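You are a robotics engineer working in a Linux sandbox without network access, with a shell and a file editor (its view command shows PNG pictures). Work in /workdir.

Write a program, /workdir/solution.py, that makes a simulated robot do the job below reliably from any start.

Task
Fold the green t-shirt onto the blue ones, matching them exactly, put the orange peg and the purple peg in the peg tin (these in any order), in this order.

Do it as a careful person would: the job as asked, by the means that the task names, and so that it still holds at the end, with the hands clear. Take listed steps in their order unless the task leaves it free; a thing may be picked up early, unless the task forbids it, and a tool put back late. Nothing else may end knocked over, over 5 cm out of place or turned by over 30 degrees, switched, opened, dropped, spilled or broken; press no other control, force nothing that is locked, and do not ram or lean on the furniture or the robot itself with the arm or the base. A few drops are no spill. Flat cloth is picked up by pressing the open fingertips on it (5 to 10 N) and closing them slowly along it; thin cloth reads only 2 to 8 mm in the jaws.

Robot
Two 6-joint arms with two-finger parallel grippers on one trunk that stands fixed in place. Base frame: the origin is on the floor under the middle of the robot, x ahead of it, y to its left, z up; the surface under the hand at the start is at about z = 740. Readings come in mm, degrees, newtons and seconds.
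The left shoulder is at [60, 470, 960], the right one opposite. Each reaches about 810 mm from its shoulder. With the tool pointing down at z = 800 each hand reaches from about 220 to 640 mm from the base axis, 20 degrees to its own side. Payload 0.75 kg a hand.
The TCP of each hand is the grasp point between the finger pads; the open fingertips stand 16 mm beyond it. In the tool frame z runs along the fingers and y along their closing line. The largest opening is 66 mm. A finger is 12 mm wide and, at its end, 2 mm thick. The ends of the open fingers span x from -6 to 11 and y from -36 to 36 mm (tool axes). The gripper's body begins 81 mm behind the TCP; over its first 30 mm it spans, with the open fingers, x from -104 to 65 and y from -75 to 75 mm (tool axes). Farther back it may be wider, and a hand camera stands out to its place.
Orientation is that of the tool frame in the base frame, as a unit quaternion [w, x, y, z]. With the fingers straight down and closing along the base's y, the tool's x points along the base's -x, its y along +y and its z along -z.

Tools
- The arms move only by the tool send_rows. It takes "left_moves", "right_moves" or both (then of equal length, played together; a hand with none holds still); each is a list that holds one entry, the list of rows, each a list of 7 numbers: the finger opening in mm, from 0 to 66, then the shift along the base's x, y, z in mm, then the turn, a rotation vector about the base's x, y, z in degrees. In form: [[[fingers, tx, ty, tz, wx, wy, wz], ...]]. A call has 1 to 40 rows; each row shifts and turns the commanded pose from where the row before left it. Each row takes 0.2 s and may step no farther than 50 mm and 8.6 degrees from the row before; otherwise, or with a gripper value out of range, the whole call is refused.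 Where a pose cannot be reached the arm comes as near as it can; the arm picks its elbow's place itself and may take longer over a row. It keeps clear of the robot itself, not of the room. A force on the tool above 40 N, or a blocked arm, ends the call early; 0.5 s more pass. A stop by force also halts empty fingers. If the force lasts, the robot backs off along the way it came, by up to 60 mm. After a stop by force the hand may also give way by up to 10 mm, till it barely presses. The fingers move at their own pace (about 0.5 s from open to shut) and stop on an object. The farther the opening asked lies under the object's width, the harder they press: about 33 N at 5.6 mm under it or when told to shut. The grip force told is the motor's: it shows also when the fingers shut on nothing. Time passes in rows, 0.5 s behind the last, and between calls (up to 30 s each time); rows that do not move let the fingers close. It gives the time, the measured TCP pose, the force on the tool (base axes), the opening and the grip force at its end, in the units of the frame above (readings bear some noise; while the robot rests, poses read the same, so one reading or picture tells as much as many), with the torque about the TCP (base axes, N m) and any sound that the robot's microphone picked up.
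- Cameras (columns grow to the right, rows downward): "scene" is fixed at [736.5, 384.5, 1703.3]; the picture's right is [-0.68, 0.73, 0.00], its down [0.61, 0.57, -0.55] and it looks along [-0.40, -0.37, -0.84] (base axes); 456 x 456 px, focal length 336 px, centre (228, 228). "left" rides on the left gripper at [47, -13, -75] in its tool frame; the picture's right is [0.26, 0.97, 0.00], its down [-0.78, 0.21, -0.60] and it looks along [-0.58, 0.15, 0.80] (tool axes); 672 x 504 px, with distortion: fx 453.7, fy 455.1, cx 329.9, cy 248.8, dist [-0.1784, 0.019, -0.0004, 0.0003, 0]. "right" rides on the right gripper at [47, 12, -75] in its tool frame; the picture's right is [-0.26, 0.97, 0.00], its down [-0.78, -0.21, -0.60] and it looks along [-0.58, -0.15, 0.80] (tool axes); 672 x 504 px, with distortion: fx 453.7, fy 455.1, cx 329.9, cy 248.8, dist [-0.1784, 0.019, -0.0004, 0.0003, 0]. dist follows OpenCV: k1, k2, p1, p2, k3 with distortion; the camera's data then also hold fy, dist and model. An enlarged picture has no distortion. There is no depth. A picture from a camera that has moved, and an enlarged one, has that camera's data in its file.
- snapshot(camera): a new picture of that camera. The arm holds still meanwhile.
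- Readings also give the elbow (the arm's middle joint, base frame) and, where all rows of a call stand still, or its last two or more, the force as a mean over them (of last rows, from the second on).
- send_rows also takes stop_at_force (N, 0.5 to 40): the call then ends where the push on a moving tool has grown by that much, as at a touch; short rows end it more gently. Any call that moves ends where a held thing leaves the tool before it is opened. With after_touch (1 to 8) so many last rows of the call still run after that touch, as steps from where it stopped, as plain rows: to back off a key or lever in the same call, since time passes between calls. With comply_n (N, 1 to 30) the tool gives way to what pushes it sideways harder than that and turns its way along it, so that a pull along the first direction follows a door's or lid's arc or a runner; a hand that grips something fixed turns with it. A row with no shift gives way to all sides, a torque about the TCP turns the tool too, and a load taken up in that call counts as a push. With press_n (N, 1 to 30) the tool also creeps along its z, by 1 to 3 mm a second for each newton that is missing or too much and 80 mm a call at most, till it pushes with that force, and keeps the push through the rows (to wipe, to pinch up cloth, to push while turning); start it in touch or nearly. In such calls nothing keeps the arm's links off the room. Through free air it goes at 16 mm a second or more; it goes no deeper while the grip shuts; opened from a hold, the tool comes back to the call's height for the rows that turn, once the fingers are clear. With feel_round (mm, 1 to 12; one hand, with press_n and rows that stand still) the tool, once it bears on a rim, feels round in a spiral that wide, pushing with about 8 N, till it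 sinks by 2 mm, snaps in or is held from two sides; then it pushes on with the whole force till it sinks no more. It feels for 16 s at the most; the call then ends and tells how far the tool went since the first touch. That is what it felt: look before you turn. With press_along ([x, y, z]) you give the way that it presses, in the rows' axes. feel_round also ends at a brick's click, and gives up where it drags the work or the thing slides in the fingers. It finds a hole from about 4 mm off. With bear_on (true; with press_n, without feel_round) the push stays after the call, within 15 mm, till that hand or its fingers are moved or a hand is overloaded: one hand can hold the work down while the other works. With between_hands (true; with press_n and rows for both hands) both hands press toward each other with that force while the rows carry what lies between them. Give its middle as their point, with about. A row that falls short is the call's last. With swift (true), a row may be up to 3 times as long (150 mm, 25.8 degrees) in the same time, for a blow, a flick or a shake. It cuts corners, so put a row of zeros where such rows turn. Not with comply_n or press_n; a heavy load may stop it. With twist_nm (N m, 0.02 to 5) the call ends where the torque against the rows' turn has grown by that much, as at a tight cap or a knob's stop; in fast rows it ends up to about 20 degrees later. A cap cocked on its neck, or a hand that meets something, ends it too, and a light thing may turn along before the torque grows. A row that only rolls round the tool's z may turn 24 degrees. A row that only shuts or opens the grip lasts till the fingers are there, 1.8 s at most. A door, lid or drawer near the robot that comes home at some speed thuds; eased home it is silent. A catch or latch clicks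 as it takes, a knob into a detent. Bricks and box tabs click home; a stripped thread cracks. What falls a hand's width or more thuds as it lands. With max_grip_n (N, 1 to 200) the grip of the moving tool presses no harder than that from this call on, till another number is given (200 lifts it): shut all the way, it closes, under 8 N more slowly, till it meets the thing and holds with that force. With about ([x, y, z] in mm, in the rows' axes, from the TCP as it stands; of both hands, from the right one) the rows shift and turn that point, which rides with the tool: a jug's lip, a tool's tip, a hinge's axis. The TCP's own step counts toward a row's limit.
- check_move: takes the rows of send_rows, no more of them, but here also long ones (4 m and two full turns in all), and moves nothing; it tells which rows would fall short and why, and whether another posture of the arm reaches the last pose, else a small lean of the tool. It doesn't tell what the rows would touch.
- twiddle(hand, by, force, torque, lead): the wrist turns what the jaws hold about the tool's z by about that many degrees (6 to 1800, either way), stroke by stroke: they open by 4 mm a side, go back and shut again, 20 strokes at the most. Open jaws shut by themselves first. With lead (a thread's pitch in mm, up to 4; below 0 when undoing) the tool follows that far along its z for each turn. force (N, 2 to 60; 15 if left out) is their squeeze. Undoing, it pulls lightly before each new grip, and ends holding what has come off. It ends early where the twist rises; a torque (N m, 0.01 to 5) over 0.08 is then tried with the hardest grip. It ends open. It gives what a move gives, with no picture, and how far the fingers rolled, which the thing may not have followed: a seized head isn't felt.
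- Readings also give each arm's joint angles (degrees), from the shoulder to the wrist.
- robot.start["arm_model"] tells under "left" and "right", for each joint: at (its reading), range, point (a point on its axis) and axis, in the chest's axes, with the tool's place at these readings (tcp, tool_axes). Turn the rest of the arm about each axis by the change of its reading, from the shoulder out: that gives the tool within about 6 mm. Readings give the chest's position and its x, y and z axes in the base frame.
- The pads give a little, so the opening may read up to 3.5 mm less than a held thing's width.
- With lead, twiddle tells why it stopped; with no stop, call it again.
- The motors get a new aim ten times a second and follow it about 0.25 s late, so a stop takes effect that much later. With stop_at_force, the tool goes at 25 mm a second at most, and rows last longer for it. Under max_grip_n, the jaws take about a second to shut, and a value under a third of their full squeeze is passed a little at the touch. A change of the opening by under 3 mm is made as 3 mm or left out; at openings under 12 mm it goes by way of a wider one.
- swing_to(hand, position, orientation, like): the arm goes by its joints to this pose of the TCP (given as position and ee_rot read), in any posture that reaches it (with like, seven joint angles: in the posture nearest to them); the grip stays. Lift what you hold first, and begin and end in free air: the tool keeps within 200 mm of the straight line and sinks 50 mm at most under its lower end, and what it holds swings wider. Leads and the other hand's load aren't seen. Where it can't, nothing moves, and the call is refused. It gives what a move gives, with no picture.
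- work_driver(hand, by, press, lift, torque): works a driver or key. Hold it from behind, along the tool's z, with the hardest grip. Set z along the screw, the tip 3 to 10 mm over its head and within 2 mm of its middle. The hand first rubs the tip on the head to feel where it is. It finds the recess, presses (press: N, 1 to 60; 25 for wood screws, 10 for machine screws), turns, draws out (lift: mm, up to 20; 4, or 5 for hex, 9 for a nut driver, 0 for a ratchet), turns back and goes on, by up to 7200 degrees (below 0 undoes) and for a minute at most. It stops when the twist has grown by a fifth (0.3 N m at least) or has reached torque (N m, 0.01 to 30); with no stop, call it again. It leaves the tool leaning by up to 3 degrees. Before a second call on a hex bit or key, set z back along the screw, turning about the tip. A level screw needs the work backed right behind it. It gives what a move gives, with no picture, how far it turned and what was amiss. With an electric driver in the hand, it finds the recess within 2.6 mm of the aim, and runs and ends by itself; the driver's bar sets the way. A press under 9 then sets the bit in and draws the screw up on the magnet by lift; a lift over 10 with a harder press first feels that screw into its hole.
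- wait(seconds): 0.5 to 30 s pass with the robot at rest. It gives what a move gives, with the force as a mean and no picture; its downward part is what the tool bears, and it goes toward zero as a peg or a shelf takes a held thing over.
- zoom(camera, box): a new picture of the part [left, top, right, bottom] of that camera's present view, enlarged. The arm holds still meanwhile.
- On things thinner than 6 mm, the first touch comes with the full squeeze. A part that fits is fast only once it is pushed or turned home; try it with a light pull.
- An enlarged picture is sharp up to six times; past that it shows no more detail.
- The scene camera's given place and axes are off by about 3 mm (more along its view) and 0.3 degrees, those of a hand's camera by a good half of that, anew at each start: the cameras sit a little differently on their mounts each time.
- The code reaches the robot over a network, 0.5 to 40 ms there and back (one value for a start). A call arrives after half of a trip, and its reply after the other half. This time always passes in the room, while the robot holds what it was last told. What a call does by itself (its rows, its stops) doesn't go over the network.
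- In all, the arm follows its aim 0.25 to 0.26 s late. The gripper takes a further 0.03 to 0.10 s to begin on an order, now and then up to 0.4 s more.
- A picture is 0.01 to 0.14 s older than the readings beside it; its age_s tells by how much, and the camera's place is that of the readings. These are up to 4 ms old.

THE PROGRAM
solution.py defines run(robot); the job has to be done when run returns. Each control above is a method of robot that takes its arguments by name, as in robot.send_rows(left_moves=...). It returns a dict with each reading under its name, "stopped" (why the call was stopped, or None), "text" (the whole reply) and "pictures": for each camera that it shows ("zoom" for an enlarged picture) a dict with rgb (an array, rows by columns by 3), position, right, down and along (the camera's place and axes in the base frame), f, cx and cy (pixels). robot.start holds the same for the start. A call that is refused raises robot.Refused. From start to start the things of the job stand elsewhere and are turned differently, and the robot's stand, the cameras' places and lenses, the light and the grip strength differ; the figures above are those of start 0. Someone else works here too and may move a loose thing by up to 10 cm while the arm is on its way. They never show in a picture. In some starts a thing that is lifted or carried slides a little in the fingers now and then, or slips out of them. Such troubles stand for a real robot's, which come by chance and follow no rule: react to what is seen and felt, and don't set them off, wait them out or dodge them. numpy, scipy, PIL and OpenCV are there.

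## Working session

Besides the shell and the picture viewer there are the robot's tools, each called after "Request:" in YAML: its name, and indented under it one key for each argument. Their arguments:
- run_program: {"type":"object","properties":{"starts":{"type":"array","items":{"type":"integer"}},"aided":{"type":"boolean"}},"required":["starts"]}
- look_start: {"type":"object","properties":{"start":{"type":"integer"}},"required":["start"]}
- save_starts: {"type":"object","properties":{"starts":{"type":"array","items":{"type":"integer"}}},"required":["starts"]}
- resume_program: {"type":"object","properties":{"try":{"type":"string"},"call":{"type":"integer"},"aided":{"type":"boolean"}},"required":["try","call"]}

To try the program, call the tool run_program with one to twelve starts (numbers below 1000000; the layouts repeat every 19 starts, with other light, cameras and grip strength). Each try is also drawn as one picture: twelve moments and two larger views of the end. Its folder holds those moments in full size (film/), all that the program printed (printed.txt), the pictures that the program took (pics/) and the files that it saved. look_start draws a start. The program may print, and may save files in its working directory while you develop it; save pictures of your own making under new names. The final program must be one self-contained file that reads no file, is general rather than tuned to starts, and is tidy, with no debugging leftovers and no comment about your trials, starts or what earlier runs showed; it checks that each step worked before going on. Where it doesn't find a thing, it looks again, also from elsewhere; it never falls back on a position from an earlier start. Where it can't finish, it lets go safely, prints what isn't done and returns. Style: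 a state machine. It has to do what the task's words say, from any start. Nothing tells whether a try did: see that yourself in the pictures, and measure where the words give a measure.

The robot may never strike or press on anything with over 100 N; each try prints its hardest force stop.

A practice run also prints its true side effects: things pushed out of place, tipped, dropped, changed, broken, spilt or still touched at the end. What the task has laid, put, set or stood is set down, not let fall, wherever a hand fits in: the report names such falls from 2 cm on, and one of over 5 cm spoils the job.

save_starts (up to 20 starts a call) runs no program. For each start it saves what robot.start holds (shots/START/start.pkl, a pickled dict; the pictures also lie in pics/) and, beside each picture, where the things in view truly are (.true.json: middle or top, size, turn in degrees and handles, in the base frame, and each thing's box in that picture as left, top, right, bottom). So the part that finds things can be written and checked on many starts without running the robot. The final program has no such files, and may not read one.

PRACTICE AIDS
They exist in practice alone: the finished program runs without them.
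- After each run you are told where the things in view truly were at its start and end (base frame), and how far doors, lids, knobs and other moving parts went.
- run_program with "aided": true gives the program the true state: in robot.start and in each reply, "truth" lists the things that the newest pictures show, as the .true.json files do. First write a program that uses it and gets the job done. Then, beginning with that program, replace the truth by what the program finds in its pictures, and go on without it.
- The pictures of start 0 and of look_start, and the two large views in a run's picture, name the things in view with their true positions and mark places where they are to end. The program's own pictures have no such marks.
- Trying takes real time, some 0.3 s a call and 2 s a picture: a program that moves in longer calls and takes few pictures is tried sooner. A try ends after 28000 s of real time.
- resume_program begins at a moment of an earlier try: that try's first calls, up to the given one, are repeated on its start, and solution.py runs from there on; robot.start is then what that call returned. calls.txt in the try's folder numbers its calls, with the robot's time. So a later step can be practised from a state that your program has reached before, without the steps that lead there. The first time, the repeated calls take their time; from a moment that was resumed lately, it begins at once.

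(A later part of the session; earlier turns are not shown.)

```bash
cd /workdir; cat dev/p3_move.py; cat dev/e.py; cat dev/hook.py; cat dev/mk.sh
```

```text
# ---------------------------------------------------------------- moving

FINGERTIPS = np.array([0.0, 0.0, 16.0])                 # from the TCP, in tool axes
CAMERA = np.array([47.0, 0.0, -75.0])
WRIST_BEHIND_TIPS, WRIST_REACH = 216.0, 584.0
JOINTS = [0, 1, 3, 4, 5, 6]                             # those of the seven readings that move
DEAD_BAND = np.array([0.2, 1.25, 0.9, 0.1, 0.4, 0.1])   # how far each joint trails its command
HAND_CORNERS = np.array([(x, y, z) for z in (-97, -127) for x, y in
                         ((25, 75), (25, -75), (-25, 75), (-25, -75), (65, 0), (-104, 0))])


@dataclass
class Step:
    """Where a hand's fingertips go next; what is left out stays as it is."""
    tip: np.ndarray = None
    turn: Rotation = None
    opening: float = None
    rows: int = 1         # at least so many
    stride: float = 35.0  # mm a row at most


class Arm:
    """One arm: its readings, and rows that allow for its soft, sticking joints."""

    def __init__(self, hand, start):
        model, chest = start["arm_model"][hand], np.array(start["chest position"])
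        self.hand = hand
        self.zero = np.array(model["at"])[JOINTS]
        self.limits = np.array(model["range"])[JOINTS]
        self.pivots = np.array(model["point"])[JOINTS] + chest
        self.axes = np.array(model["axis"])[JOINTS]
        self.axes /= np.linalg.norm(self.axes, axis=1)[:, None]
        self.tcp = np.array(model["tcp"]) + chest
        self.tool = Rotation.from_matrix(np.array(model["tool_axes"]).T).as_matrix()
        self.shoulder = self.pivots[1]
        self.read(start)
        self.opening = float(np.clip(self.width, 0, 66))
        self.start_afresh()

    def read(self, reply):
        w, x, y, z = reply[self.hand + "_ee_rot"]
        self.turn = Rotation.from_quat([x, y, z, w])
        self.tip = np.array(reply[self.hand + "_position"]) + self.turn.apply(FINGERTIPS)
        self.width = reply[self.hand + "_width"]
        self.push = reply[self.hand + "_wrist_force"][2]
        self.joints = self.solve(self.tip, self.turn,
                                 np.array(reply[self.hand + "_joint angles"])[JOINTS])

    def start_afresh(self):
        """Take the measured pose for the commanded one, as the robot does after a stop."""
        self.aim, self.aim_turn, self.aim_joints = self.tip.copy(), self.turn, self.joints.copy()
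        self.sent, self.sent_turn = self.tip - self.turn.apply(FINGERTIPS), self.turn
        self.slack, self.bias, self.behind = np.zeros(6), np.zeros(6), False

    def forward(self, joints):
        """The TCP, the tool's axes and the Jacobian at these joint angles."""
        turn, shift, axes, pivots = np.eye(3), np.zeros(3), [], []
        own_turns = Rotation.from_rotvec(self.axes * np.radians(joints - self.zero)[:, None])
        for axis, pivot, own in zip(self.axes, self.pivots, own_turns.as_matrix()):
            axes.append(turn @ axis)
            pivots.append(turn @ pivot + shift)
            shift, turn = shift + turn @ (pivot - own @ pivot), turn @ own
        tcp, axes = turn @ self.tcp + shift, np.array(axes)
        return tcp, turn @ self.tool, np.vstack([np.cross(axes, tcp - pivots).T, 200 * axes.T])

    def solve(self, tip, turn, joints):
        """Joint angles for a pose of the fingertips, found from these on."""
        goal, goal_axes = tip - turn.apply(FINGERTIPS), turn.as_matrix()
        for _ in range(30):
            tcp, axes, jacobian = self.forward(joints)
            miss = np.r_[goal - tcp, 200 * Rotation.from_matrix(goal_axes @ axes.T).as_rotvec()]
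            if np.linalg.norm(miss) < 0.1:
                break
            step = np.degrees(np.linalg.solve(jacobian.T @ jacobian + 25 * np.eye(6),
                                              jacobian.T @ miss))
            joints = joints + step * min(1, 15 / np.abs(step).max())
            joints = np.clip(joints, self.limits[:, 0] + 3, self.limits[:, 1] - 3)
        return joints

    def heading(self, tip):
        return bearing(tip - self.shoulder)

    def within_reach(self, tip, turn):
        """The turn, leaned away from the shoulder as far as it takes to reach tip."""
        for lean in range(0, 56):
            leaned = tilt(lean, self.heading(tip)) * turn
            wrist = tip - leaned.apply([0, 0, WRIST_BEHIND_TIPS])
            if np.linalg.norm(wrist - self.shoulder) <= WRIST_REACH:
                return leaned
        raise Trouble(f"the {self.hand} hand cannot reach {np.round(tip)}")

    def give(self):
        """By how many mm a newton of downward push bends the arm at its aim."""
        return (np.linalg.norm((self.aim - self.shoulder)[:2]) / 550) ** 3

    def row(self, tip, turn, opening):
        """The row that takes the fingertips on to this pose."""
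        joints = self.solve(tip, self.within_reach(tip, turn), self.aim_joints)
        self.slack = np.clip(self.slack + (joints - self.aim_joints) / 0.4, -1, 1)
        self.aim, self.aim_turn, self.aim_joints, self.opening = tip, turn, joints, opening
        tcp, axes, _ = self.forward(joints + DEAD_BAND * self.slack + self.bias)
        shift = tcp - self.sent
        twist = (Rotation.from_matrix(axes) * self.sent_turn.inv()).as_rotvec(degrees=True)
        excess = max(np.linalg.norm(shift) / 49.5, np.linalg.norm(twist) / 8.5, 1)
        shift, twist, self.behind = shift / excess, twist / excess, excess > 1
        self.sent = self.sent + shift
        self.sent_turn = Rotation.from_rotvec(twist, degrees=True) * self.sent_turn
        return [float(value) for value in (opening, *shift, *twist)]

    def rows_needed(self, step):
        far = 0 if step.tip is None else np.linalg.norm(step.tip - self.aim)
        angle = 0 if step.turn is None else np.degrees((step.turn * self.aim_turn.inv()).magnitude())
        return int(np.ceil(max(step.rows, far / step.stride, angle / 7)))

    def rows(self, step, count):
        tip, turn, opening = self.aim, self.aim_turn, self.opening
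        shift = np.zeros(3) if step.tip is None else step.tip - tip
        twist = np.zeros(3) if step.turn is None else (step.turn * turn.inv()).as_rotvec()
        widening = 0 if step.opening is None else step.opening - opening
        return [self.row(tip + t * shift, Rotation.from_rotvec(t * twist) * turn, opening + t * widening)
                for t in np.arange(1, count + 1) / count]

    def note_press(self):
        """A press has moved the command: it now lies below the touch by the arm's give."""
        sunk = UP * (self.tip[2] - max(self.push - 3, 0) * self.give() - self.aim[2])
        self.aim, self.sent = self.aim + sunk, self.sent + sunk
        self.aim_joints = self.solve(self.aim, self.within_reach(self.aim, self.aim_turn),
                                     self.aim_joints)

    def hides(self, tip, eye, points):
        """The share of the points that the arm would hide from eye, pointing down at tip."""
        out, wrist = way(self.heading(tip)), tip + WRIST_BEHIND_TIPS * UP
        span = wrist - self.shoulder
        apart = np.linalg.norm(span)
        rise = (UP * (span @ out) - out * span[2]) / apart
        elbow = self.shoulder + span / 2 + rise * np.sqrt(max(303 ** 2 - apart ** 2 / 4, 0))
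        parts = [(p, 60) for a, b in ((self.shoulder, elbow), (elbow, wrist))
                 for p in np.linspace(a, b, 7)]
        parts += [(tip + 35 * UP, 50), (tip + 120 * UP, 95), (tip + 125 * UP + 80 * out, 55)]
        rays = (points - eye) / np.linalg.norm(points - eye, axis=1)[:, None]
        return np.any([np.linalg.norm(np.cross(rays, p - eye), axis=1) < r for p, r in parts], 0).mean()


def clears_body(tip, turn):
    """Whether the gripper keeps off the robot's trunk in this pose."""
    corners = tip + turn.apply(HAND_CORNERS)
    return not np.any((corners[:, 0] < BODY_FRONT + 18) & (corners[:, 2] < BODY_HEIGHTS[1] + 18))


class Rig:
    """Both arms and the cameras."""

    def __init__(self, robot):
        self.robot = robot
        self.scene = robot.start["pictures"]["scene"]
        self.arm = {hand: Arm(hand, robot.start) for hand in SIDE}

    def play(self, paths, settle=False, press=None):
        """Play a list of steps for each hand. False if the robot stopped early.

        With settle, the miss at the end, in free air, is allowed for in later moves.
        With press, the tool keeps pushing down with that many newtons.
        """
        arms = [self.arm[hand] for hand in paths]
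        rows = {arm.hand: [] for arm in arms}
        for steps in zip_longest(*paths.values(), fillvalue=Step()):
            count = max(arm.rows_needed(step) for arm, step in zip(arms, steps))
            for arm, step in zip(arms, steps):
                rows[arm.hand] += arm.rows(step, count)
        while any(arm.behind for arm in arms):
            for arm in arms:
                rows[arm.hand] += arm.rows(Step(), 1)
        options = {"press_n": press, "press_along": [0, 0, -1]} if press else {}
        for first in range(0, len(rows[arms[0].hand]), 40):
            moves = {hand + "_moves": [own[first:first + 40]] for hand, own in rows.items()}
            reply = self.robot.send_rows(**moves, **options)
            for arm in self.arm.values():
                arm.read(reply)
            if reply["stopped"]:
                for arm in arms:
                    arm.start_afresh()
                return False
        for arm in arms:
            if press:
                arm.note_press()
            elif settle and np.abs(arm.aim_joints - arm.joints).max() < 4:
                arm.bias += 0.7 * np.clip(arm.aim_joints - arm.joints, -2, 2)
        return True

    def move(self, hand, *steps, **options):
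        return self.play({hand: steps}, **options)

    def route(self, hand, tip, turn, opening=None, height=110.0):
        """Steps that go over everything on the table to a pose in free air."""
        arm = self.arm[hand]
        level = max(TABLE + height, min(arm.aim[2], tip[2]))
        steps = []
        if np.linalg.norm((tip - arm.aim)[:2]) > 60:
            if arm.aim[2] < level - 5:
                steps.append(Step(np.r_[arm.aim[:2], level]))
            over = np.r_[tip[:2], max(level, tip[2])]
            steps += self.swing(arm, steps[0].tip if steps else arm.aim, over, turn)
        return steps + [Step(tip, turn, opening, rows=2, stride=25)]

    def follow(self, routes):
        if routes and not self.play(routes, settle=True):
            raise Trouble("an arm was stopped on its way")

    def travel(self, hand, *pose, **options):
        self.follow({hand: self.route(hand, *pose, **options)})

    @staticmethod
    def swing(arm, start, end, turn):
        """Steps along a line that turn the wrist the way its range allows."""
        def split(rotation):
            along = rotation.apply([0, 0, 1])
            lean = tilt(np.degrees(np.arccos(min(-along[2], 1))), bearing(along))
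            return lean.as_rotvec(), bearing((lean.inv() * rotation).apply([-1, 0, 0]))

        (lean0, yaw0), (lean1, yaw1) = split(arm.aim_turn), split(turn)
        rolled = arm.heading(start) + SIDE[arm.hand] * arm.aim_joints[-1]
        yaw0 = rolled + wrap(yaw0 - rolled)
        yaw1 = arm.heading(end) + wrap(yaw1 - arm.heading(end))
        count = 1 + int(abs(yaw1 - yaw0) // 60)
        return [Step(start + t * (end - start), Rotation.from_rotvec(lean0 + t * (lean1 - lean0))
                     * fingers_down(yaw0 + t * (yaw1 - yaw0)), stride=45)
                for t in np.arange(1, count + 1) / count]

    def park(self, region, hands=tuple(SIDE)):
        """Raise the hands to their own sides, where they hide least of a region."""
        points = np.array([spot(x, y, 10) for x in np.linspace(*region[:2], 9)
                           for y in np.linspace(*region[2:], 9)])
        routes = {}
        for hand in hands:
            arm = self.arm[hand]
            places = [arm.shoulder - 20 * UP + reach * way(SIDE[hand] * angle)
                      for angle in (-45, -20, 0, 20, 45) for reach in (330, 430)]
            place = min(places, key=lambda p: arm.hides(p, self.scene["position"], points)
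                        + np.linalg.norm(p - arm.aim) / 15000)
            if np.linalg.norm(place - arm.aim) > 1:
                routes[hand] = self.route(hand, place, fingers_down(arm.heading(place)))
        self.follow(routes)

    def scene_view(self, region, height):
        corners = project(self.scene, [spot(x, y, height) for x in region[:2] for y in region[2:]])
        size = np.array(self.scene["rgb"].shape[1::-1])
        low, high = np.clip(corners.min(0), 0, size), np.clip(corners.max(0), 0, size)
        half = np.clip((high - low).max(), 60, size.min()) / 2
        middle = np.clip((low + high) / 2, half, size - half)
        box = [int(edge) for edge in (*(middle - half), *(middle + half))]
        return TopView(self.robot.zoom(camera="scene", box=box)["pictures"]["zoom"], region, height)

    def overhead_view(self, hand, region, height):
        """The view from a hand's camera held straight over the middle of a region."""
        middle = spot(np.mean(region[:2]), np.mean(region[2:]), height + 370)
        yaw = self.arm[hand].heading(middle) + SIDE[hand] * 150
        turn = fingers_down(yaw, 33, yaw + 180)
        self.travel(hand, middle + turn.apply(FINGERTIPS - CAMERA), turn, opening=66)
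        return self.hand_view(hand, region, height)

    def hand_view(self, hand, region, height):
        return TopView(self.robot.snapshot(camera=hand)["pictures"][hand], region, height)


def setup():
    STOP_AT.append('FOLD_HEM')
    V=[dict(),dict(arc=1.0),dict(pull=30),dict(arc=1.0,pull=25),dict(arc=1.0,wide=25),dict(arc=.5,pull=20)]
    L=[14,33,52,71,90,109,1,20,39,58,77,96]
    P.update(V[L.index(START)%6] if START in L else {})
    Job.room_for=lambda s,p:100

# ======== dev hooks
import os, re, pickle, glob, time, traceback, json
from PIL import Image
np.set_printoptions(precision=0, suppress=True, linewidth=200)
START=int(re.search(r'start(\d+)',os.getcwd()).group(1)); VAR=START//19
LOG=open('log.txt','w'); CLOCK=[0.]; TRUTH={}; NV=[0]; JOB=[None]
def log(*a): LOG.write(f'{CLOCK[0]:6.1f} '+' '.join(map(str,a))+'\n'); LOG.flush()
print=log
class Spy:
    def __init__(s,robot): s.r=robot; s.start=robot.start; s.Refused=robot.Refused; s.n=0; s.take(s.start)
    def take(s,r):
        CLOCK[0]=r.get('clock',CLOCK[0]); s.last=r; seen={}
        for o in r.get('truth') or []:
            if o['name'] not in seen or o.get('centre',[0,0,0])[2]>seen[o['name']].get('centre',[0,0,0])[2]: seen[o['name']]=o
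        TRUTH.update(seen); return r
    def __getattr__(s,k):
        f=getattr(s.r,k)
        def g(**kw): s.n+=1; return s.take(f(**kw))
        return g
def wrapf(obj,name,after):
    f=getattr(obj,name) if not isinstance(obj,dict) else obj[name]
    def g(*a,**k):
        r=f(*a,**k); after(r,*a,**k); return r
    if isinstance(obj,dict): obj[name]=g
    else: setattr(obj,name,g)
import sys
def caller():
    f=sys._getframe(2); out=[]
    while f and len(out)<2:
        if f.f_code.co_name not in ('g','move','play','<lambda>','views','find','<dictcomp>','follow'): out.append(f.f_code.co_name)
        f=f.f_back
    return '<'.join(out)
def _play(r,s,paths,**k):
    for h in paths:
        a=s.arm[h]; log(f"  {caller()} {h[0]} tip={a.tip} e={a.tip-a.aim} Fz={a.push:.0f} w={a.width}{' press' if k.get('press') else ''}",'' if r else 'STOP '+s.robot.last['stopped'][:130])
wrapf(Rig,'play',_play)
def save(v,name,polys=(),pts=None):
    im=v.rgb.copy()
    for Q in polys: cv2.polylines(im,[np.int32((Q-v.corner)[:,::-1])],True,(255,255,255),1)
    if pts is not None and len(pts): q=np.int32(pts-v.corner); im[q[:,0],q[:,1]]=(255,0,255)
    NV[0]+=1; Image.fromarray(im[::-1,::-1]).save(f'top_{NV[0]:02d}_{name}.png')
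def fr(f): return 'None' if f is None else f'({f.x:.0f},{f.y:.0f},{f.yaw:.1f})'
def tshirt():
    o=TRUTH.get('green t-shirt')
    return '' if not o else f"| true hem {o['own_corners'][0]} {o['own_corners'][1]} neck {o['neck']} top {o['top_z']}".replace('.0','')
def tblue():
    o=TRUTH.get('folded blue t-shirt')
    return '' if not o else f"blue {o['centre'][:2]} {o['yaw']}".replace('.0','')
def _solid(r,v,c,solid,yaws=None):
    o=TRUTH.get({'blue':'folded blue t-shirt','red':'peg tin'}.get(c,c+' peg'),{})
    log('SEE',c,'hand' if v.eye[2]<1300 else 'scene',fr(r),'| true',o.get('centre'),o.get('yaw'))
    if r is None or v.eye[2]<1300 or c=='blue': save(v,c,[v.silhouette(solid,r)] if r else [])
def _shirt(r,v,shape,sizes):
    name='end' if v.z>780 else shape.__name__[:-6]
    if r is None: log('SEE',name,None); save(v,name); return
    log('SEE',name,fr(r.frame),r.shape[:2].ravel()[1:] if sizes else '',f'share {r.share:.2f}',tshirt())
    polys=[r.outline()]
    if name=='end' and JOB[0].pile:
        p=JOB[0].pile; polys=[p.to_base(np.array([(114.5,94.5),(114.5,-94.5),(-114.5,-94.5),(-114.5,94.5)]))]
        q=p.to_own(shirt_rim(v)); log('   END centre on pile',p.to_own(r.frame.at(0,0)),f'yaw {r.frame.yaw-p.yaw:.1f}','extent',q.min(0),q.max(0),tblue())
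    save(v,name,polys)
def _shift(r,v,rim,outline): log('SEE shift',r); save(v,'shift',[outline+(r[:2] if r is not None else 0)],rim)
G=globals(); wrapf(G,'see_solid',_solid); wrapf(G,'see_shirt',_shirt); wrapf(G,'see_shift',_shift)
def _note(s,name):
    a=s.rig.arm['right']; uv=project(s.rig.scene,a.tip-[0,0,min(80,a.tip[2]-760)]); d=s.rig.scene['f']*210/np.linalg.norm(a.tip-s.rig.scene['position']); d=min(d,227); uv=np.clip(uv,d,456-d)
    r=s.rig.robot.zoom(camera='scene',box=[int(x) for x in (*(uv-d),*(uv+d))]); NV[0]+=1
    Image.fromarray(r['pictures']['zoom']['rgb']).save(f'top_{NV[0]:02d}_{name}.png'); log('NOTE',name,tshirt(),tblue())
Job.note=_note
def mark(job,state):
    d=dict(clock=CLOCK[0],state=state.name,scene=job.rig.scene,arms={h:dict(a.__dict__) for h,a in job.rig.arm.items()},
           job={k:(('F',v.x,v.y,v.yaw) if isinstance(v,Frame) else ('S',v.frame.x,v.frame.y,v.frame.yaw,v.shape) if isinstance(v,Shirt) else v) for k,v in job.__dict__.items() if k!='rig'})
    pickle.dump(d,open(f'mark_{job.rig.robot.n}.pkl','wb')); log('STATE',state.name,'call',job.rig.robot.n)
for _s in State:
    if hasattr(Job,_s.name.lower()):
        def _mk(st,f):
            def g(s):
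                if st.name in STOP_AT: raise Trouble('dev stop')
                mark(s,st); return f(s)
            return g
        setattr(Job,_s.name.lower(),_mk(_s,getattr(Job,_s.name.lower())))
STOP_AT=[]; FIRST=[State.CLEAR_PEGS]
def run(robot):
    spy=Spy(robot)
    try:
        setup(); log({k:v for k,v in P.items()})
        if spy.start['clock']>0.5:
            d=min((pickle.load(open(f,'rb')) for f in glob.glob(f'/workdir/runs/{RESUME[0]}_start{START}/mark_*.pkl')),key=lambda d:abs(d['clock']-spy.start['clock']))
            job=Job.__new__(Job); job.rig=Rig.__new__(Rig); job.rig.robot=spy; job.rig.scene=d['scene']; job.rig.arm={}
            for h,a in d['arms'].items(): job.rig.arm[h]=Arm.__new__(Arm); job.rig.arm[h].__dict__.update(a)
            for k,v in d['job'].items():
                setattr(job,k,Frame(*v[1:]) if isinstance(v,tuple) and v[0]=='F' else Shirt(Frame(*v[1:4]),v[4],1) if isinstance(v,tuple) and v[0]=='S' else v)
            FIRST[0]=State[d['state']]; log('resumed',d['clock'],d['state'])
        else: job=Job(spy)
        JOB[0]=job; job.run(FIRST[0]); log('FINISHED')
    except Trouble as t: log('TROUBLE',t)
    except Exception: log(traceback.format_exc()[-900:])
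RESUME=['*']
cd /workdir; cat dev/p1_base.py dev/p2_see.py dev/p3_move.py dev/p4_job.py > dev/main.py; cat dev/main.py dev/hook.py dev/e.py > solution.py; python3 -m py_compile solution.py; date
```

```bash
cd /workdir; cat dev/p1_base.py dev/p2_see.py; sh dev/mk.sh
```

```text
"""Fold the green t-shirt onto the pile of blue ones, then put both pegs in the tin.

Lengths are in mm and angles in degrees, in the robot's base frame unless said otherwise.
"""
from collections import Counter
from dataclasses import dataclass
from enum import Enum, auto
from itertools import zip_longest

import cv2
import numpy as np
from scipy.optimize import least_squares
from scipy.spatial.transform import Rotation

TABLE = 740.0
UP = np.array([0.0, 0.0, 1.0])
SIDE = {"left": 1, "right": -1}
BODY_FRONT, BODY_HEIGHTS = 180.0, (776.0, 840.0)  # the robot's trunk overhangs the table


class Trouble(Exception):
    """The job cannot be carried on."""


# ---------------------------------------------------------------- geometry

def way(angle):
    """The level unit vector at this angle from the base's x."""
    return np.array([np.cos(np.radians(angle)), np.sin(np.radians(angle)), 0.0])


def bearing(vector):
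    return float(np.degrees(np.arctan2(vector[1], vector[0])))


def wrap(angle, period=360):
    return (angle + period / 2) % period - period / 2


def spot(x, y, height=0.0):
    return np.array([x, y, TABLE + height])


def tilt(lean, toward):
    """The rotation that swings downward fingers by lean toward a direction."""
    return Rotation.from_rotvec(np.radians(lean) * way(toward - 90))


def fingers_down(yaw=0.0, lean=0.0, toward=0.0):
    """Fingers pointing down and closing across the direction yaw, then leaned."""
    return tilt(lean, toward) * Rotation.from_euler("yz", [180, yaw], degrees=True)


@dataclass
class Frame:
    """A thing's own axes on the table: u along its yaw, v to the left of that."""
    x: float
    y: float
    yaw: float

    def at(self, u, v, height=0.0):
        return spot(self.x, self.y, height) + u * way(self.yaw) + v * way(self.yaw + 90)

    def axes(self):
        return np.array([way(self.yaw)[:2], way(self.yaw + 90)[:2]])

    def to_base(self, points):
        return np.asarray(points) @ self.axes() + (self.x, self.y)

    def to_own(self, points):
        return (np.asarray(points)[..., :2] - (self.x, self.y)) @ self.axes().T

    def shifted(self, by):
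        return Frame(self.x + by[0], self.y + by[1], self.yaw)


def from_polygon(points, polygon):
    """For each point: how far it lies outside a clockwise polygon, and the nearest side's way."""
    sides = np.roll(polygon, -1, axis=0) - polygon
    lengths = np.linalg.norm(sides, axis=1) + 1e-9
    ways = sides / lengths[:, None]
    offsets = np.asarray(points, float)[:, None, :2] - polygon
    along = np.clip((offsets * ways).sum(-1), 0, lengths)
    gaps = np.linalg.norm(offsets - along[..., None] * ways, axis=-1)
    across = ways[:, 0] * offsets[..., 1] - ways[:, 1] * offsets[..., 0]
    nearest = (gaps - 1e-6 * np.abs(across)).argmin(1)
    each = np.arange(len(offsets))
    return np.copysign(gaps[each, nearest], across[each, nearest]), ways[nearest]


# ---------------------------------------------------------------- the things' shapes

SHIRT_LENGTH = 451.0
SHIRT_MIDDLE = 235.0
NECK = [(440, 65), (451, 54), (440, 35), (434, 12)]
OPEN_SIDE = [(0, 166.5), (264, 167), (247, 203), (337, 258), (346, 252), (409, 140)]
FOLDED_LENGTH, FOLDED_WIDTH = 229.0, 189.0


def mirrored(left, right=None):
    """A clockwise outline from its left half, listed from back to front."""
    return np.array(left + [(u, -v) for u, v in reversed(right or left)], float)


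@dataclass
class Solid:
    """A thing whose outline, in its own frame, stands between two heights."""
    outline: np.ndarray
    low: float
    high: float
    grounds: tuple = ("wood",)

    @property
    def size(self):
        return np.ptp(self.outline, axis=0)


PILE = Solid(mirrored([(-112, 72), (-100, 85), (82, 88), (95, 62), (106, 50), (97, 22)]), 7, 36)
TIN = Solid(mirrored([(-64, 35), (-57, 42), (57, 42), (64, 35)]), 4, 45)
PEG = Solid(mirrored([(-43, 7.5), (43, 7.5)]), 3, 13, ("wood", "green", "blue"))


def folded_side(near, far):
    """A side folded in, by its half width at the hem and at the shoulder."""
    return [(0, near), (440 - (far - 65) * 0.42, far)]


def open_shape():
    """The shirt's outline in its own frame: u from the hem to the collar."""
    return mirrored(OPEN_SIDE + NECK)


def one_side_shape(near, far):
    return mirrored(OPEN_SIDE + NECK, folded_side(near, far) + NECK)


def strip_shape(near, far):
    return mirrored(folded_side(near, far) + NECK)


def packet_shape(length, half_width):
    """The fully folded shirt, about its middle."""
    return mirrored([(-length / 2, half_width), (length / 2, half_width)])


# ---------------------------------------------------------------- seeing

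def project(picture, points):
    """The pixels at which points show in a picture (far outside it if they don't)."""
    rays = np.asarray(points, float) - picture["position"]
    depth = np.maximum(rays @ picture["along"], 1e-3)
    x, y = rays @ picture["right"] / depth, rays @ picture["down"] / depth
    if picture.get("dist") is not None:
        k1, k2, p1, p2, k3 = picture["dist"]
        r2 = np.minimum(x * x + y * y, 1.6)
        gain = 1 + r2 * (k1 + r2 * (k2 + r2 * k3))
        x, y = (x * gain + 2 * p1 * x * y + p2 * (r2 + 2 * x * x),
                y * gain + 2 * p2 * x * y + p1 * (r2 + 2 * y * y))
    return np.stack([picture["cx"] + picture["f"] * x,
                     picture["cy"] + picture.get("fy", picture["f"]) * y], -1)


def around(point, reach):
    """A square region of the table: (least x, most x, least y, most y)."""
    return point[0] - reach, point[0] + reach, point[1] - reach, point[1] + reach


def distance_to(mask):
    return cv2.distanceTransform(np.uint8(~mask), cv2.DIST_L2, 3)


class TopView:
    """A picture redrawn from straight above, a pixel to the mm, and sorted by colour."""

    def __init__(self, picture, region, height):
        self.eye = np.asarray(picture["position"], float)
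        self.z = TABLE + height
        x, y = np.mgrid[region[0]:region[1], region[2]:region[3]]
        self.corner = np.array([region[0], region[2]])
        pixels = np.float32(project(picture, np.dstack([x, y, np.full(x.shape, self.z)])) - 0.5)
        size = np.array(picture["rgb"].shape[1::-1])
        seen = ((pixels > 1) & (pixels < size - 2)).all(-1)
        for z in BODY_HEIGHTS:
            seen &= x + (self.eye[0] - x) * max(z - self.z, 0) / (self.eye[2] - self.z) > BODY_FRONT
        pixels = np.clip(pixels, 0, size - 1).astype(np.float32)
        self.rgb = cv2.remap(picture["rgb"], pixels, None, cv2.INTER_LINEAR)
        smooth = cv2.GaussianBlur(np.float32(self.rgb) / 255, (0, 0), 1.0)
        hue, depth, light = cv2.split(cv2.cvtColor(smooth, cv2.COLOR_RGB2HSV))
        hue = (hue + 25) % 360 - 25

        def tint(low, high, least_depth, least_light):
            return seen & (hue > low) & (hue < high) & (depth > least_depth) & (light > least_light)

        lit_wood = tint(24, 66, 0.2, 0.42)

        def of_wood(values, otherwise):
            return np.median(values[lit_wood]) if lit_wood.any() else otherwise

        redness = np.log((smooth[..., 0] + 0.02) / (smooth[..., 1] + 0.02))
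        shade = np.clip((0.92 - light / of_wood(light, 0.8)) / 0.22, 0, 1)
        ruddy = redness > of_wood(redness, 0.2) + 0.19 + 0.12 * shade
        usual = of_wood(depth, 0.4)
        self.colour = {
            "green": tint(72, 165, 0.25, 0.09),
            "blue": tint(195, 240, 0.24, 0.07),
            "purple": tint(250, 335, 0.22, 0.12),
            "red": tint(-25, 14, 0.45, 0.12),
            "orange": tint(5, 36, 0.45, 0.2) & ruddy,
            "wood": tint(13, 66, 0.55 * usual, 0.42) | tint(13, 66, 0.8 * usual, 0.16),
        }

    def patches(self, colour, least_area):
        """The patches of a colour, holes filled, the largest first."""
        mask = cv2.morphologyEx(np.uint8(self.colour[colour]), cv2.MORPH_OPEN, np.ones((3, 3)))
        mask = cv2.morphologyEx(mask, cv2.MORPH_CLOSE, np.ones((5, 5)))
        rims = cv2.findContours(mask, cv2.RETR_EXTERNAL, cv2.CHAIN_APPROX_NONE)[0]
        rims = sorted((r for r in rims if cv2.contourArea(r) >= least_area),
                      key=cv2.contourArea, reverse=True)
        return [cv2.drawContours(np.zeros_like(mask), [r], -1, 1, -1) > 0 for r in rims]

    def points(self, mask):
        return np.argwhere(mask) + self.corner

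    def rim(self, patch, grounds=("wood",)):
        """Points where a patch truly ends: not where the robot or the picture's edge cuts it."""
        ground = np.any([self.colour[g] for g in grounds], axis=0) & ~patch
        ground = cv2.morphologyEx(np.uint8(ground), cv2.MORPH_OPEN, np.ones((4, 4))) > 0
        to_patch, to_ground = distance_to(patch), distance_to(ground)
        own = to_patch <= to_ground
        return self.points(own & (distance_to(~own) < 1.2) & (to_ground < 7)).astype(float)

    def silhouette(self, solid, frame):
        """The outline that a solid has in this view: each side from its foot or from its top."""
        corners = frame.to_base(solid.outline)
        ends = np.stack([corners, np.roll(corners, -1, axis=0)], 1) - self.eye[:2]
        (ax, ay), (bx, by) = ends.transpose(1, 2, 0)
        height = np.where(ay * bx > ax * by, solid.high, solid.low)
        scale = (self.eye[2] - self.z) / (self.eye[2] - TABLE - height)
        return (self.eye[:2] + ends * scale[:, None, None]).reshape(-1, 2)


@dataclass
class Fit:
    """An outline laid over rim points."""
    values: np.ndarray  # x, y, yaw and whatever else was left free
    share: float        # of the points that lie on the outline
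    hold: float         # mm of rim that fix it in its loosest direction

    @property
    def frame(self):
        return Frame(*self.values[:3])


def fit_outline(points, outline, guesses, near=6.0):
    """Lay outline(*values) over the points from each guess; all its sides may shrink a little."""
    if len(points) < 36:
        return Fit(np.array(guesses[0], float), 0.0, 0.0)
    every = max(3.0, len(points) / 250)
    points = np.random.default_rng(0).permutation(points)[:int(len(points) / every)]

    def misses(values, guess):
        gaps = from_polygon(points, outline(*values[:-1]))[0] - values[-1]
        return np.r_[gaps, 0.03 * (values[:-1] - guess), [0.15 * values[-1]] * 100]

    results = []
    for guess in guesses:
        values = np.r_[guess, 0.0]
        for scale in (4 * near, near / 2):
            result = least_squares(misses, values, loss="cauchy", f_scale=scale,
                                   max_nfev=30, args=(guess,))
            values = result.x
        results.append(result)
    best = min(results, key=lambda result: result.cost).x
    gaps, ways = from_polygon(points, outline(*best[:-1]))
    on = ways[np.abs(gaps - best[-1]) < near]
    return Fit(best[:-1], len(on) / len(points), every * np.linalg.eigvalsh(on.T @ on)[0])


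def see_solid(view, colour, solid, yaws=None):
    """The frame of a solid of this colour, or None. Without yaws it may lie any way."""
    length, width = solid.size
    for patch in view.patches(colour, length * width / 4)[:4]:
        points = view.points(patch)
        if len(points) > 3.5 * length * width:
            continue
        axis = bearing(np.linalg.eigh(np.cov(points.T))[1][:, 1])
        guesses = [(*(points.mean(0) + shift * way(yaw)[:2]), yaw)
                   for yaw in yaws or (axis, axis + 45, axis + 90, axis + 135) for shift in (-20, 20)]
        fit = fit_outline(view.rim(patch, solid.grounds),
                          lambda *v: view.silhouette(solid, Frame(*v)), guesses, min(7, width / 3.5))
        if fit.share > 0.6 and fit.hold > width / 4:
            return Frame(*fit.values[:2], wrap(fit.values[2], 180))
    return None


def see_peg(view, colour):
    return see_solid(view, colour, PEG)


def see_pile(view):
    return see_solid(view, "blue", PILE, yaws=(-15, 15))


def see_tin(view):
    return see_solid(view, "red", TIN)


def shirt_rim(view):
    patches = view.patches("green", 1500)
    return view.rim(np.any(patches, axis=0), ("wood", "blue")) if patches else np.zeros((0, 2))


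@dataclass
class Shirt:
    """The shirt as it lies: its frame, its shape there, and how much of its rim fits that."""
    frame: Frame
    shape: np.ndarray
    share: float

    def outline(self):
        return self.frame.to_base(self.shape)

    def half_width(self, u):
        return float(np.interp(u, *self.shape[:2].T))


def see_shirt(view, shape, sizes):
    """The shirt with this shape and about these sizes, or None if too little of it shows."""
    points = shirt_rim(view)
    if len(points) < 180:
        return None
    usual = shape(*sizes)
    centre = (usual.min(0) + usual.max(0)) / 2
    middle = (points.min(0) + points.max(0)) / 2
    guesses = [(*(middle - Frame(0, 0, yaw).to_base(centre)), yaw, *sizes) for yaw in (-15, 0, 15)]
    fit = fit_outline(points, lambda *v: Frame(*v[:3]).to_base(shape(*v[3:])), guesses, near=8.0)
    return Shirt(fit.frame, shape(*fit.values[3:]), fit.share) if fit.hold > 40 else None


def see_shift(view, rim, outline):
    """How far rim points in a close view lie from where their outline was thought to be."""
    fit = fit_outline(rim, lambda x, y: outline + (x, y), [(0.0, 0.0)])
    return np.r_[fit.values, 0] if fit.share > 0.5 and np.linalg.norm(fit.values) < 40 else None


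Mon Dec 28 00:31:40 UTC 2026
```

Request:
run_program:
  starts: [14,33,52,71,90,109,1,20,39,58,77,96]
  aided: true

```text
start 14: the program ran to its end; ended at 57 s after 35 calls; force stops 0; side effects: none; picture: runs/024_start14/film.png
truly, at the start (base frame, mm): green t-shirt middle [443.0, -56.0, 742.0], its own corners (two of the hem, then the upper outer ends) [[195.0, -197.0, 742.0], [230.0, 134.0, 742.0], [584.0, 183.0, 743.0], [531.0, -319.0, 743.0]], the middle of its top edge [645.0, -77.0, 742.0], 100% lying open; orange peg middle [288.0, 283.0, 748.0], turned 65.0 degrees; wash tin top [522.0, -514.0, 744.0], turned -69.0 degrees; purple peg middle [469.0, 214.0, 748.0], turned -121.0 degrees; peg tin middle [522.0, -514.0, 762.0], turned -69.0 degrees; folded blue t-shirt middle [304.0, -519.0, 771.0], turned -84.0 degrees; folded blue t-shirt middle [305.0, -512.0, 750.0], turned -87.0 degrees
truly, at the end (base frame, mm): green t-shirt middle [443.0, -9.0, 747.0], its own corners (two of the hem, then the upper outer ends) [[206.0, -67.0, 747.0], [228.0, 85.0, 748.0], [547.0, -55.0, 767.0], [554.0, 16.0, 755.0]], the middle of its top edge [638.0, -43.0, 742.0], 56% lying open; orange peg middle [288.0, 283.0, 748.0], turned 65.0 degrees; purple peg middle [469.0, 214.0, 748.0], turned -121.0 degrees; folded blue t-shirt middle [304.0, -519.0, 771.0], turned -84.0 degrees

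start 33: the program ran to its end; ended at 65 s after 35 calls; force stops 0; side effects: none; picture: runs/024_start33/film.png
truly, at the start (base frame, mm): green t-shirt middle [443.0, -56.0, 742.0], its own corners (two of the hem, then the upper outer ends) [[195.0, -197.0, 742.0], [230.0, 134.0, 742.0], [584.0, 183.0, 743.0], [531.0, -319.0, 743.0]], the middle of its top edge [645.0, -77.0, 742.0], 100% lying open; orange peg middle [288.0, 283.0, 748.0], turned 65.0 degrees; wash tin top [522.0, -514.0, 744.0], turned -69.0 degrees; purple peg middle [469.0, 214.0, 748.0], turned -121.0 degrees
truly, at the end (base frame, mm): green t-shirt middle [455.0, 10.0, 747.0], its own corners (two of the hem, then the upper outer ends) [[246.0, -126.0, 744.0], [289.0, 187.0, 755.0], [563.0, -58.0, 763.0], [558.0, 64.0, 754.0]], the middle of its top edge [647.0, -15.0, 742.0], 58% lying open; orange peg middle [288.0, 283.0, 748.0], turned 65.0 degrees; wash tin top [522.0, -514.0, 744.0], turned -69.0 degrees; purple peg middle [469.0, 219.0, 748.0], turned -123.0 degrees; peg tin middle [522.0, -514.0, 762.0], turned -69.0 degrees; folded blue t-shirt middle [305.0, -519.0, 771.0], turned -84.0 degrees; folded blue t-shirt middle [305.0, -512.0, 750.0], turned -87.0 degrees

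start 52: the program ran to its end; ended at 58 s after 35 calls; force stops 0; side effects: none; picture: runs/024_start52/film.png
truly, at the start (base frame, mm): green t-shirt middle [443.0, -56.0, 742.0], its own corners (two of the hem, then the upper outer ends) [[195.0, -197.0, 742.0], [230.0, 134.0, 742.0], [584.0, 183.0, 743.0], [531.0, -319.0, 743.0]], the middle of its top edge [645.0, -77.0, 742.0], 100% lying open; orange peg middle [288.0, 283.0, 748.0], turned 65.0 degrees; wash tin top [522.0, -514.0, 744.0], turned -69.0 degrees; purple peg middle [469.0, 214.0, 748.0], turned -121.0 degrees; folded blue t-shirt middle [304.0, -519.0, 771.0], turned -84.0 degrees; folded blue t-shirt middle [305.0, -512.0, 750.0], turned -87.0 degrees; peg tin middle [522.0, -514.0, 762.0], turned -69.0 degrees
truly, at the end (base frame, mm): green t-shirt middle [457.0, 4.0, 749.0], its own corners (two of the hem, then the upper outer ends) [[262.0, -123.0, 742.0], [306.0, 184.0, 742.0], [558.0, -62.0, 762.0], [554.0, 22.0, 764.0]], the middle of its top edge [640.0, -35.0, 742.0], 56% lying open; orange peg middle [288.0, 283.0, 748.0], turned 65.0 degrees; wash tin top [522.0, -514.0, 744.0], turned -69.0 degrees; purple peg middle [469.0, 215.0, 748.0], turned -123.0 degrees; peg tin middle [522.0, -514.0, 762.0], turned -69.0 degrees; folded blue t-shirt middle [304.0, -519.0, 771.0], turned -84.0 degrees; folded blue t-shirt middle [305.0, -512.0, 750.0], turned -87.0 degrees

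start 71: the program ran to its end; ended at 59 s after 35 calls; force stops 0; side effects: none; picture: runs/024_start71/film.png
truly, at the start (base frame, mm): green t-shirt middle [443.0, -56.0, 742.0], its own corners (two of the hem, then the upper outer ends) [[195.0, -197.0, 742.0], [230.0, 134.0, 742.0], [584.0, 183.0, 743.0], [531.0, -319.0, 743.0]], the middle of its top edge [645.0, -77.0, 742.0], 100% lying open; orange peg middle [288.0, 283.0, 748.0], turned 65.0 degrees; wash tin top [522.0, -514.0, 744.0], turned -69.0 degrees; purple peg middle [469.0, 214.0, 748.0], turned -121.0 degrees; peg tin middle [522.0, -514.0, 762.0], turned -69.0 degrees; folded blue t-shirt middle [304.0, -519.0, 771.0], turned -84.0 degrees; folded blue t-shirt middle [305.0, -512.0, 750.0], turned -87.0 degrees
truly, at the end (base frame, mm): green t-shirt middle [466.0, 19.0, 749.0], its own corners (two of the hem, then the upper outer ends) [[262.0, -113.0, 743.0], [323.0, 197.0, 742.0], [565.0, -53.0, 762.0], [569.0, 74.0, 758.0]], the middle of its top edge [648.0, -4.0, 742.0], 55% lying open; orange peg middle [288.0, 283.0, 748.0], turned 65.0 degrees; wash tin top [522.0, -514.0, 744.0], turned -69.0 degrees; purple peg middle [470.0, 223.0, 748.0], turned -125.0 degrees; folded blue t-shirt middle [304.0, -519.0, 771.0], turned -84.0 degrees; folded blue t-shirt middle [305.0, -512.0, 750.0], turned -87.0 degrees; peg tin middle [522.0, -514.0, 762.0], turned -69.0 degrees

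start 90: the program ran to its end; ended at 56 s after 35 calls; force stops 0; side effects: none; picture: runs/024_start90/film.png
truly, at the start (base frame, mm): green t-shirt middle [443.0, -56.0, 742.0], its own corners (two of the hem, then the upper outer ends) [[195.0, -197.0, 742.0], [230.0, 134.0, 742.0], [584.0, 183.0, 743.0], [531.0, -319.0, 743.0]], the middle of its top edge [645.0, -77.0, 742.0], 100% lying open; orange peg middle [288.0, 283.0, 748.0], turned 65.0 degrees; wash tin top [522.0, -514.0, 744.0], turned -69.0 degrees; purple peg middle [469.0, 214.0, 748.0], turned -121.0 degrees; peg tin middle [522.0, -514.0, 762.0], turned -69.0 degrees; folded blue t-shirt middle [304.0, -519.0, 771.0], turned -84.0 degrees; folded blue t-shirt middle [305.0, -512.0, 750.0], turned -87.0 degrees
truly, at the end (base frame, mm): green t-shirt middle [452.0, -5.0, 748.0], its own corners (two of the hem, then the upper outer ends) [[247.0, -134.0, 744.0], [269.0, 135.0, 757.0], [541.0, -81.0, 772.0], [548.0, 40.0, 761.0]], the middle of its top edge [646.0, -30.0, 742.0], 52% lying open; orange peg middle [288.0, 283.0, 748.0], turned 65.0 degrees; purple peg middle [469.0, 214.0, 748.0], turned -121.0 degrees; folded blue t-shirt middle [304.0, -519.0, 771.0], turned -84.0 degrees

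start 109: the program ran to its end; ended at 55 s after 35 calls; force stops 0; side effects: none; picture: runs/024_start109/film.png
truly, at the start (base frame, mm): green t-shirt middle [443.0, -56.0, 742.0], its own corners (two of the hem, then the upper outer ends) [[195.0, -197.0, 742.0], [230.0, 134.0, 742.0], [584.0, 183.0, 743.0], [531.0, -319.0, 743.0]], the middle of its top edge [645.0, -77.0, 742.0], 100% lying open; orange peg middle [288.0, 283.0, 748.0], turned 65.0 degrees; wash tin top [522.0, -514.0, 744.0], turned -69.0 degrees; purple peg middle [469.0, 214.0, 748.0], turned -121.0 degrees; folded blue t-shirt middle [304.0, -519.0, 771.0], turned -84.0 degrees; peg tin middle [522.0, -514.0, 762.0], turned -69.0 degrees; folded blue t-shirt middle [305.0, -512.0, 750.0], turned -87.0 degrees
truly, at the end (base frame, mm): green t-shirt middle [454.0, 9.0, 748.0], its own corners (two of the hem, then the upper outer ends) [[227.0, -11.0, 746.0], [250.0, 93.0, 756.0], [562.0, -50.0, 763.0], [565.0, 49.0, 753.0]], the middle of its top edge [643.0, -24.0, 742.0], 52% lying open; orange peg middle [288.0, 283.0, 748.0], turned 65.0 degrees; wash tin top [522.0, -514.0, 744.0], turned -69.0 degrees; purple peg middle [469.0, 216.0, 748.0], turned -122.0 degrees; peg tin middle [522.0, -514.0, 762.0], turned -69.0 degrees; folded blue t-shirt middle [304.0, -519.0, 771.0], turned -84.0 degrees; folded blue t-shirt middle [305.0, -512.0, 750.0], turned -87.0 degrees; potted basil middle [797.0, -810.0, 822.0], turned -90.0 degrees

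start 1: the program ran to its end; ended at 49 s after 25 calls; force stops 0; side effects: none; picture: runs/024_start1/film.png
truly, at the start (base frame, mm): green t-shirt middle [424.0, -20.0, 742.0], its own corners (two of the hem, then the upper outer ends) [[193.0, -187.0, 742.0], [193.0, 146.0, 742.0], [539.0, 232.0, 743.0], [538.0, -272.0, 743.0]], the middle of its top edge [627.0, -20.0, 742.0], 100% lying open; orange peg middle [334.0, 308.0, 748.0], turned -90.0 degrees; wash tin top [569.0, -369.0, 744.0], turned -101.0 degrees; purple peg middle [605.0, 288.0, 748.0], turned -101.0 degrees; folded blue t-shirt middle [307.0, -436.0, 771.0], turned -89.0 degrees; folded blue t-shirt middle [305.0, -433.0, 750.0], turned -91.0 degrees; peg tin middle [569.0, -369.0, 762.0], turned -101.0 degrees
truly, at the end (base frame, mm): green t-shirt middle [430.0, -24.0, 747.0], its own corners (two of the hem, then the upper outer ends) [[230.0, -127.0, 752.0], [204.0, 39.0, 747.0], [534.0, -80.0, 766.0], [543.0, 25.0, 757.0]], the middle of its top edge [628.0, -29.0, 742.0], 50% lying open; orange peg middle [334.0, 308.0, 748.0], turned -90.0 degrees; wash tin top [574.0, -371.0, 744.0], turned -105.0 degrees; purple peg middle [605.0, 288.0, 748.0], turned -101.0 degrees; folded blue t-shirt middle [307.0, -436.0, 771.0], turned -89.0 degrees; folded blue t-shirt middle [305.0, -433.0, 750.0], turned -91.0 degrees

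start 20: the program ran to its end; ended at 60 s after 35 calls; force stops 0; side effects: none; picture: runs/024_start20/film.png
truly, at the start (base frame, mm): green t-shirt middle [424.0, -20.0, 742.0], its own corners (two of the hem, then the upper outer ends) [[193.0, -187.0, 742.0], [193.0, 146.0, 742.0], [539.0, 232.0, 743.0], [538.0, -272.0, 743.0]], the middle of its top edge [627.0, -20.0, 742.0], 100% lying open; orange peg middle [334.0, 308.0, 748.0], turned -90.0 degrees; wash tin top [569.0, -369.0, 744.0], turned -101.0 degrees; purple peg middle [605.0, 288.0, 748.0], turned -101.0 degrees; folded blue t-shirt middle [307.0, -436.0, 771.0], turned -89.0 degrees; folded blue t-shirt middle [305.0, -433.0, 750.0], turned -91.0 degrees; peg tin middle [569.0, -369.0, 762.0], turned -101.0 degrees
truly, at the end (base frame, mm): green t-shirt middle [457.0, 1.0, 749.0], its own corners (two of the hem, then the upper outer ends) [[275.0, -161.0, 751.0], [276.0, 157.0, 746.0], [570.0, -60.0, 763.0], [552.0, 74.0, 753.0]], the middle of its top edge [647.0, -11.0, 742.0], 55% lying open; orange peg middle [334.0, 308.0, 748.0], turned -90.0 degrees; wash tin top [569.0, -369.0, 744.0], turned -101.0 degrees; purple peg middle [605.0, 288.0, 748.0], turned -101.0 degrees; folded blue t-shirt middle [307.0, -436.0, 771.0], turned -89.0 degrees; folded blue t-shirt middle [305.0, -433.0, 750.0], turned -91.0 degrees; peg tin middle [569.0, -369.0, 762.0], turned -101.0 degrees; potted basil middle [797.0, -710.0, 822.0], turned -90.0 degrees

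start 39: the program ran to its end; ended at 57 s after 35 calls; force stops 0; side effects: none; picture: runs/024_start39/film.png
truly, at the start (base frame, mm): green t-shirt middle [424.0, -20.0, 742.0], its own corners (two of the hem, then the upper outer ends) [[193.0, -187.0, 742.0], [193.0, 146.0, 742.0], [539.0, 232.0, 743.0], [538.0, -272.0, 743.0]], the middle of its top edge [627.0, -20.0, 742.0], 100% lying open; orange peg middle [334.0, 308.0, 748.0], turned -90.0 degrees; wash tin top [569.0, -369.0, 744.0], turned -101.0 degrees; purple peg middle [605.0, 288.0, 748.0], turned -101.0 degrees; folded blue t-shirt middle [307.0, -436.0, 771.0], turned -89.0 degrees; folded blue t-shirt middle [305.0, -433.0, 750.0], turned -91.0 degrees; peg tin middle [569.0, -369.0, 762.0], turned -101.0 degrees
truly, at the end (base frame, mm): green t-shirt middle [455.0, 1.0, 749.0], its own corners (two of the hem, then the upper outer ends) [[271.0, -149.0, 742.0], [290.0, 164.0, 743.0], [563.0, -56.0, 767.0], [564.0, 66.0, 754.0]], the middle of its top edge [639.0, -12.0, 742.0], 55% lying open; orange peg middle [334.0, 308.0, 748.0], turned -90.0 degrees; wash tin top [569.0, -369.0, 744.0], turned -101.0 degrees; purple peg middle [605.0, 288.0, 748.0], turned -101.0 degrees; peg tin middle [569.0, -369.0, 762.0], turned -101.0 degrees; folded blue t-shirt middle [307.0, -436.0, 771.0], turned -89.0 degrees; folded blue t-shirt middle [305.0, -433.0, 750.0], turned -91.0 degrees

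start 58: the program ran to its end; ended at 59 s after 35 calls; force stops 0; side effects: none; picture: runs/024_start58/film.png
truly, at the start (base frame, mm): green t-shirt middle [424.0, -20.0, 742.0], its own corners (two of the hem, then the upper outer ends) [[193.0, -187.0, 742.0], [193.0, 146.0, 742.0], [539.0, 232.0, 743.0], [538.0, -272.0, 743.0]], the middle of its top edge [627.0, -20.0, 742.0], 100% lying open; orange peg middle [334.0, 308.0, 748.0], turned -90.0 degrees; wash tin top [569.0, -369.0, 744.0], turned -101.0 degrees; purple peg middle [605.0, 288.0, 748.0], turned -101.0 degrees; folded blue t-shirt middle [307.0, -436.0, 771.0], turned -89.0 degrees; folded blue t-shirt middle [305.0, -433.0, 750.0], turned -91.0 degrees; peg tin middle [569.0, -369.0, 762.0], turned -101.0 degrees
truly, at the end (base frame, mm): green t-shirt middle [468.0, -6.0, 750.0], its own corners (two of the hem, then the upper outer ends) [[287.0, -161.0, 745.0], [301.0, 160.0, 746.0], [566.0, -51.0, 771.0], [560.0, 56.0, 757.0]], the middle of its top edge [647.0, -23.0, 742.0], 54% lying open; orange peg middle [334.0, 308.0, 748.0], turned -90.0 degrees; wash tin top [569.0, -369.0, 744.0], turned -101.0 degrees; purple peg middle [605.0, 288.0, 748.0], turned -101.0 degrees; peg tin middle [569.0, -369.0, 762.0], turned -101.0 degrees; folded blue t-shirt middle [307.0, -436.0, 771.0], turned -89.0 degrees; folded blue t-shirt middle [305.0, -433.0, 750.0], turned -91.0 degrees

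start 77: the program ran to its end; ended at 65 s after 35 calls; force stops 0; side effects: none; picture: runs/024_start77/film.png
truly, at the start (base frame, mm): green t-shirt middle [424.0, -20.0, 742.0], its own corners (two of the hem, then the upper outer ends) [[193.0, -187.0, 742.0], [193.0, 146.0, 742.0], [539.0, 232.0, 743.0], [538.0, -272.0, 743.0]], the middle of its top edge [627.0, -20.0, 742.0], 100% lying open; orange peg middle [334.0, 308.0, 748.0], turned -90.0 degrees; wash tin top [569.0, -369.0, 744.0], turned -101.0 degrees; purple peg middle [605.0, 288.0, 748.0], turned -101.0 degrees; folded blue t-shirt middle [307.0, -436.0, 771.0], turned -89.0 degrees
truly, at the end (base frame, mm): green t-shirt middle [448.0, -4.0, 749.0], its own corners (two of the hem, then the upper outer ends) [[269.0, -149.0, 742.0], [280.0, 153.0, 745.0], [556.0, -78.0, 770.0], [554.0, 26.0, 756.0]], the middle of its top edge [640.0, -21.0, 742.0], 52% lying open; orange peg middle [334.0, 308.0, 748.0], turned -90.0 degrees; wash tin top [569.0, -372.0, 744.0], turned -100.0 degrees; purple peg middle [605.0, 288.0, 748.0], turned -101.0 degrees; folded blue t-shirt middle [307.0, -436.0, 771.0], turned -89.0 degrees; folded blue t-shirt middle [305.0, -433.0, 750.0], turned -91.0 degrees; peg tin middle [569.0, -372.0, 762.0], turned -100.0 degrees

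start 96: the program ran to its end; ended at 57 s after 35 calls; force stops 0; side effects: none; picture: runs/024_start96/film.png
truly, at the start (base frame, mm): green t-shirt middle [424.0, -20.0, 742.0], its own corners (two of the hem, then the upper outer ends) [[193.0, -187.0, 742.0], [193.0, 146.0, 742.0], [539.0, 232.0, 743.0], [538.0, -272.0, 743.0]], the middle of its top edge [627.0, -20.0, 742.0], 100% lying open; orange peg middle [333.0, 308.0, 748.0], turned -90.0 degrees; wash tin top [569.0, -369.0, 744.0], turned -101.0 degrees; purple peg middle [605.0, 288.0, 748.0], turned -101.0 degrees; folded blue t-shirt middle [307.0, -436.0, 771.0], turned -89.0 degrees
truly, at the end (base frame, mm): green t-shirt middle [450.0, 8.0, 748.0], its own corners (two of the hem, then the upper outer ends) [[228.0, -47.0, 746.0], [237.0, 58.0, 747.0], [568.0, -40.0, 761.0], [555.0, 28.0, 757.0]], the middle of its top edge [643.0, 6.0, 742.0], 47% lying open; orange peg middle [333.0, 308.0, 748.0], turned -90.0 degrees; wash tin top [569.0, -369.0, 744.0], turned -101.0 degrees; purple peg middle [605.0, 288.0, 748.0], turned -101.0 degrees; folded blue t-shirt middle [307.0, -436.0, 771.0], turned -89.0 degrees; folded blue t-shirt middle [305.0, -433.0, 750.0], turned -91.0 degrees; peg tin middle [569.0, -369.0, 762.0], turned -101.0 degrees
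```

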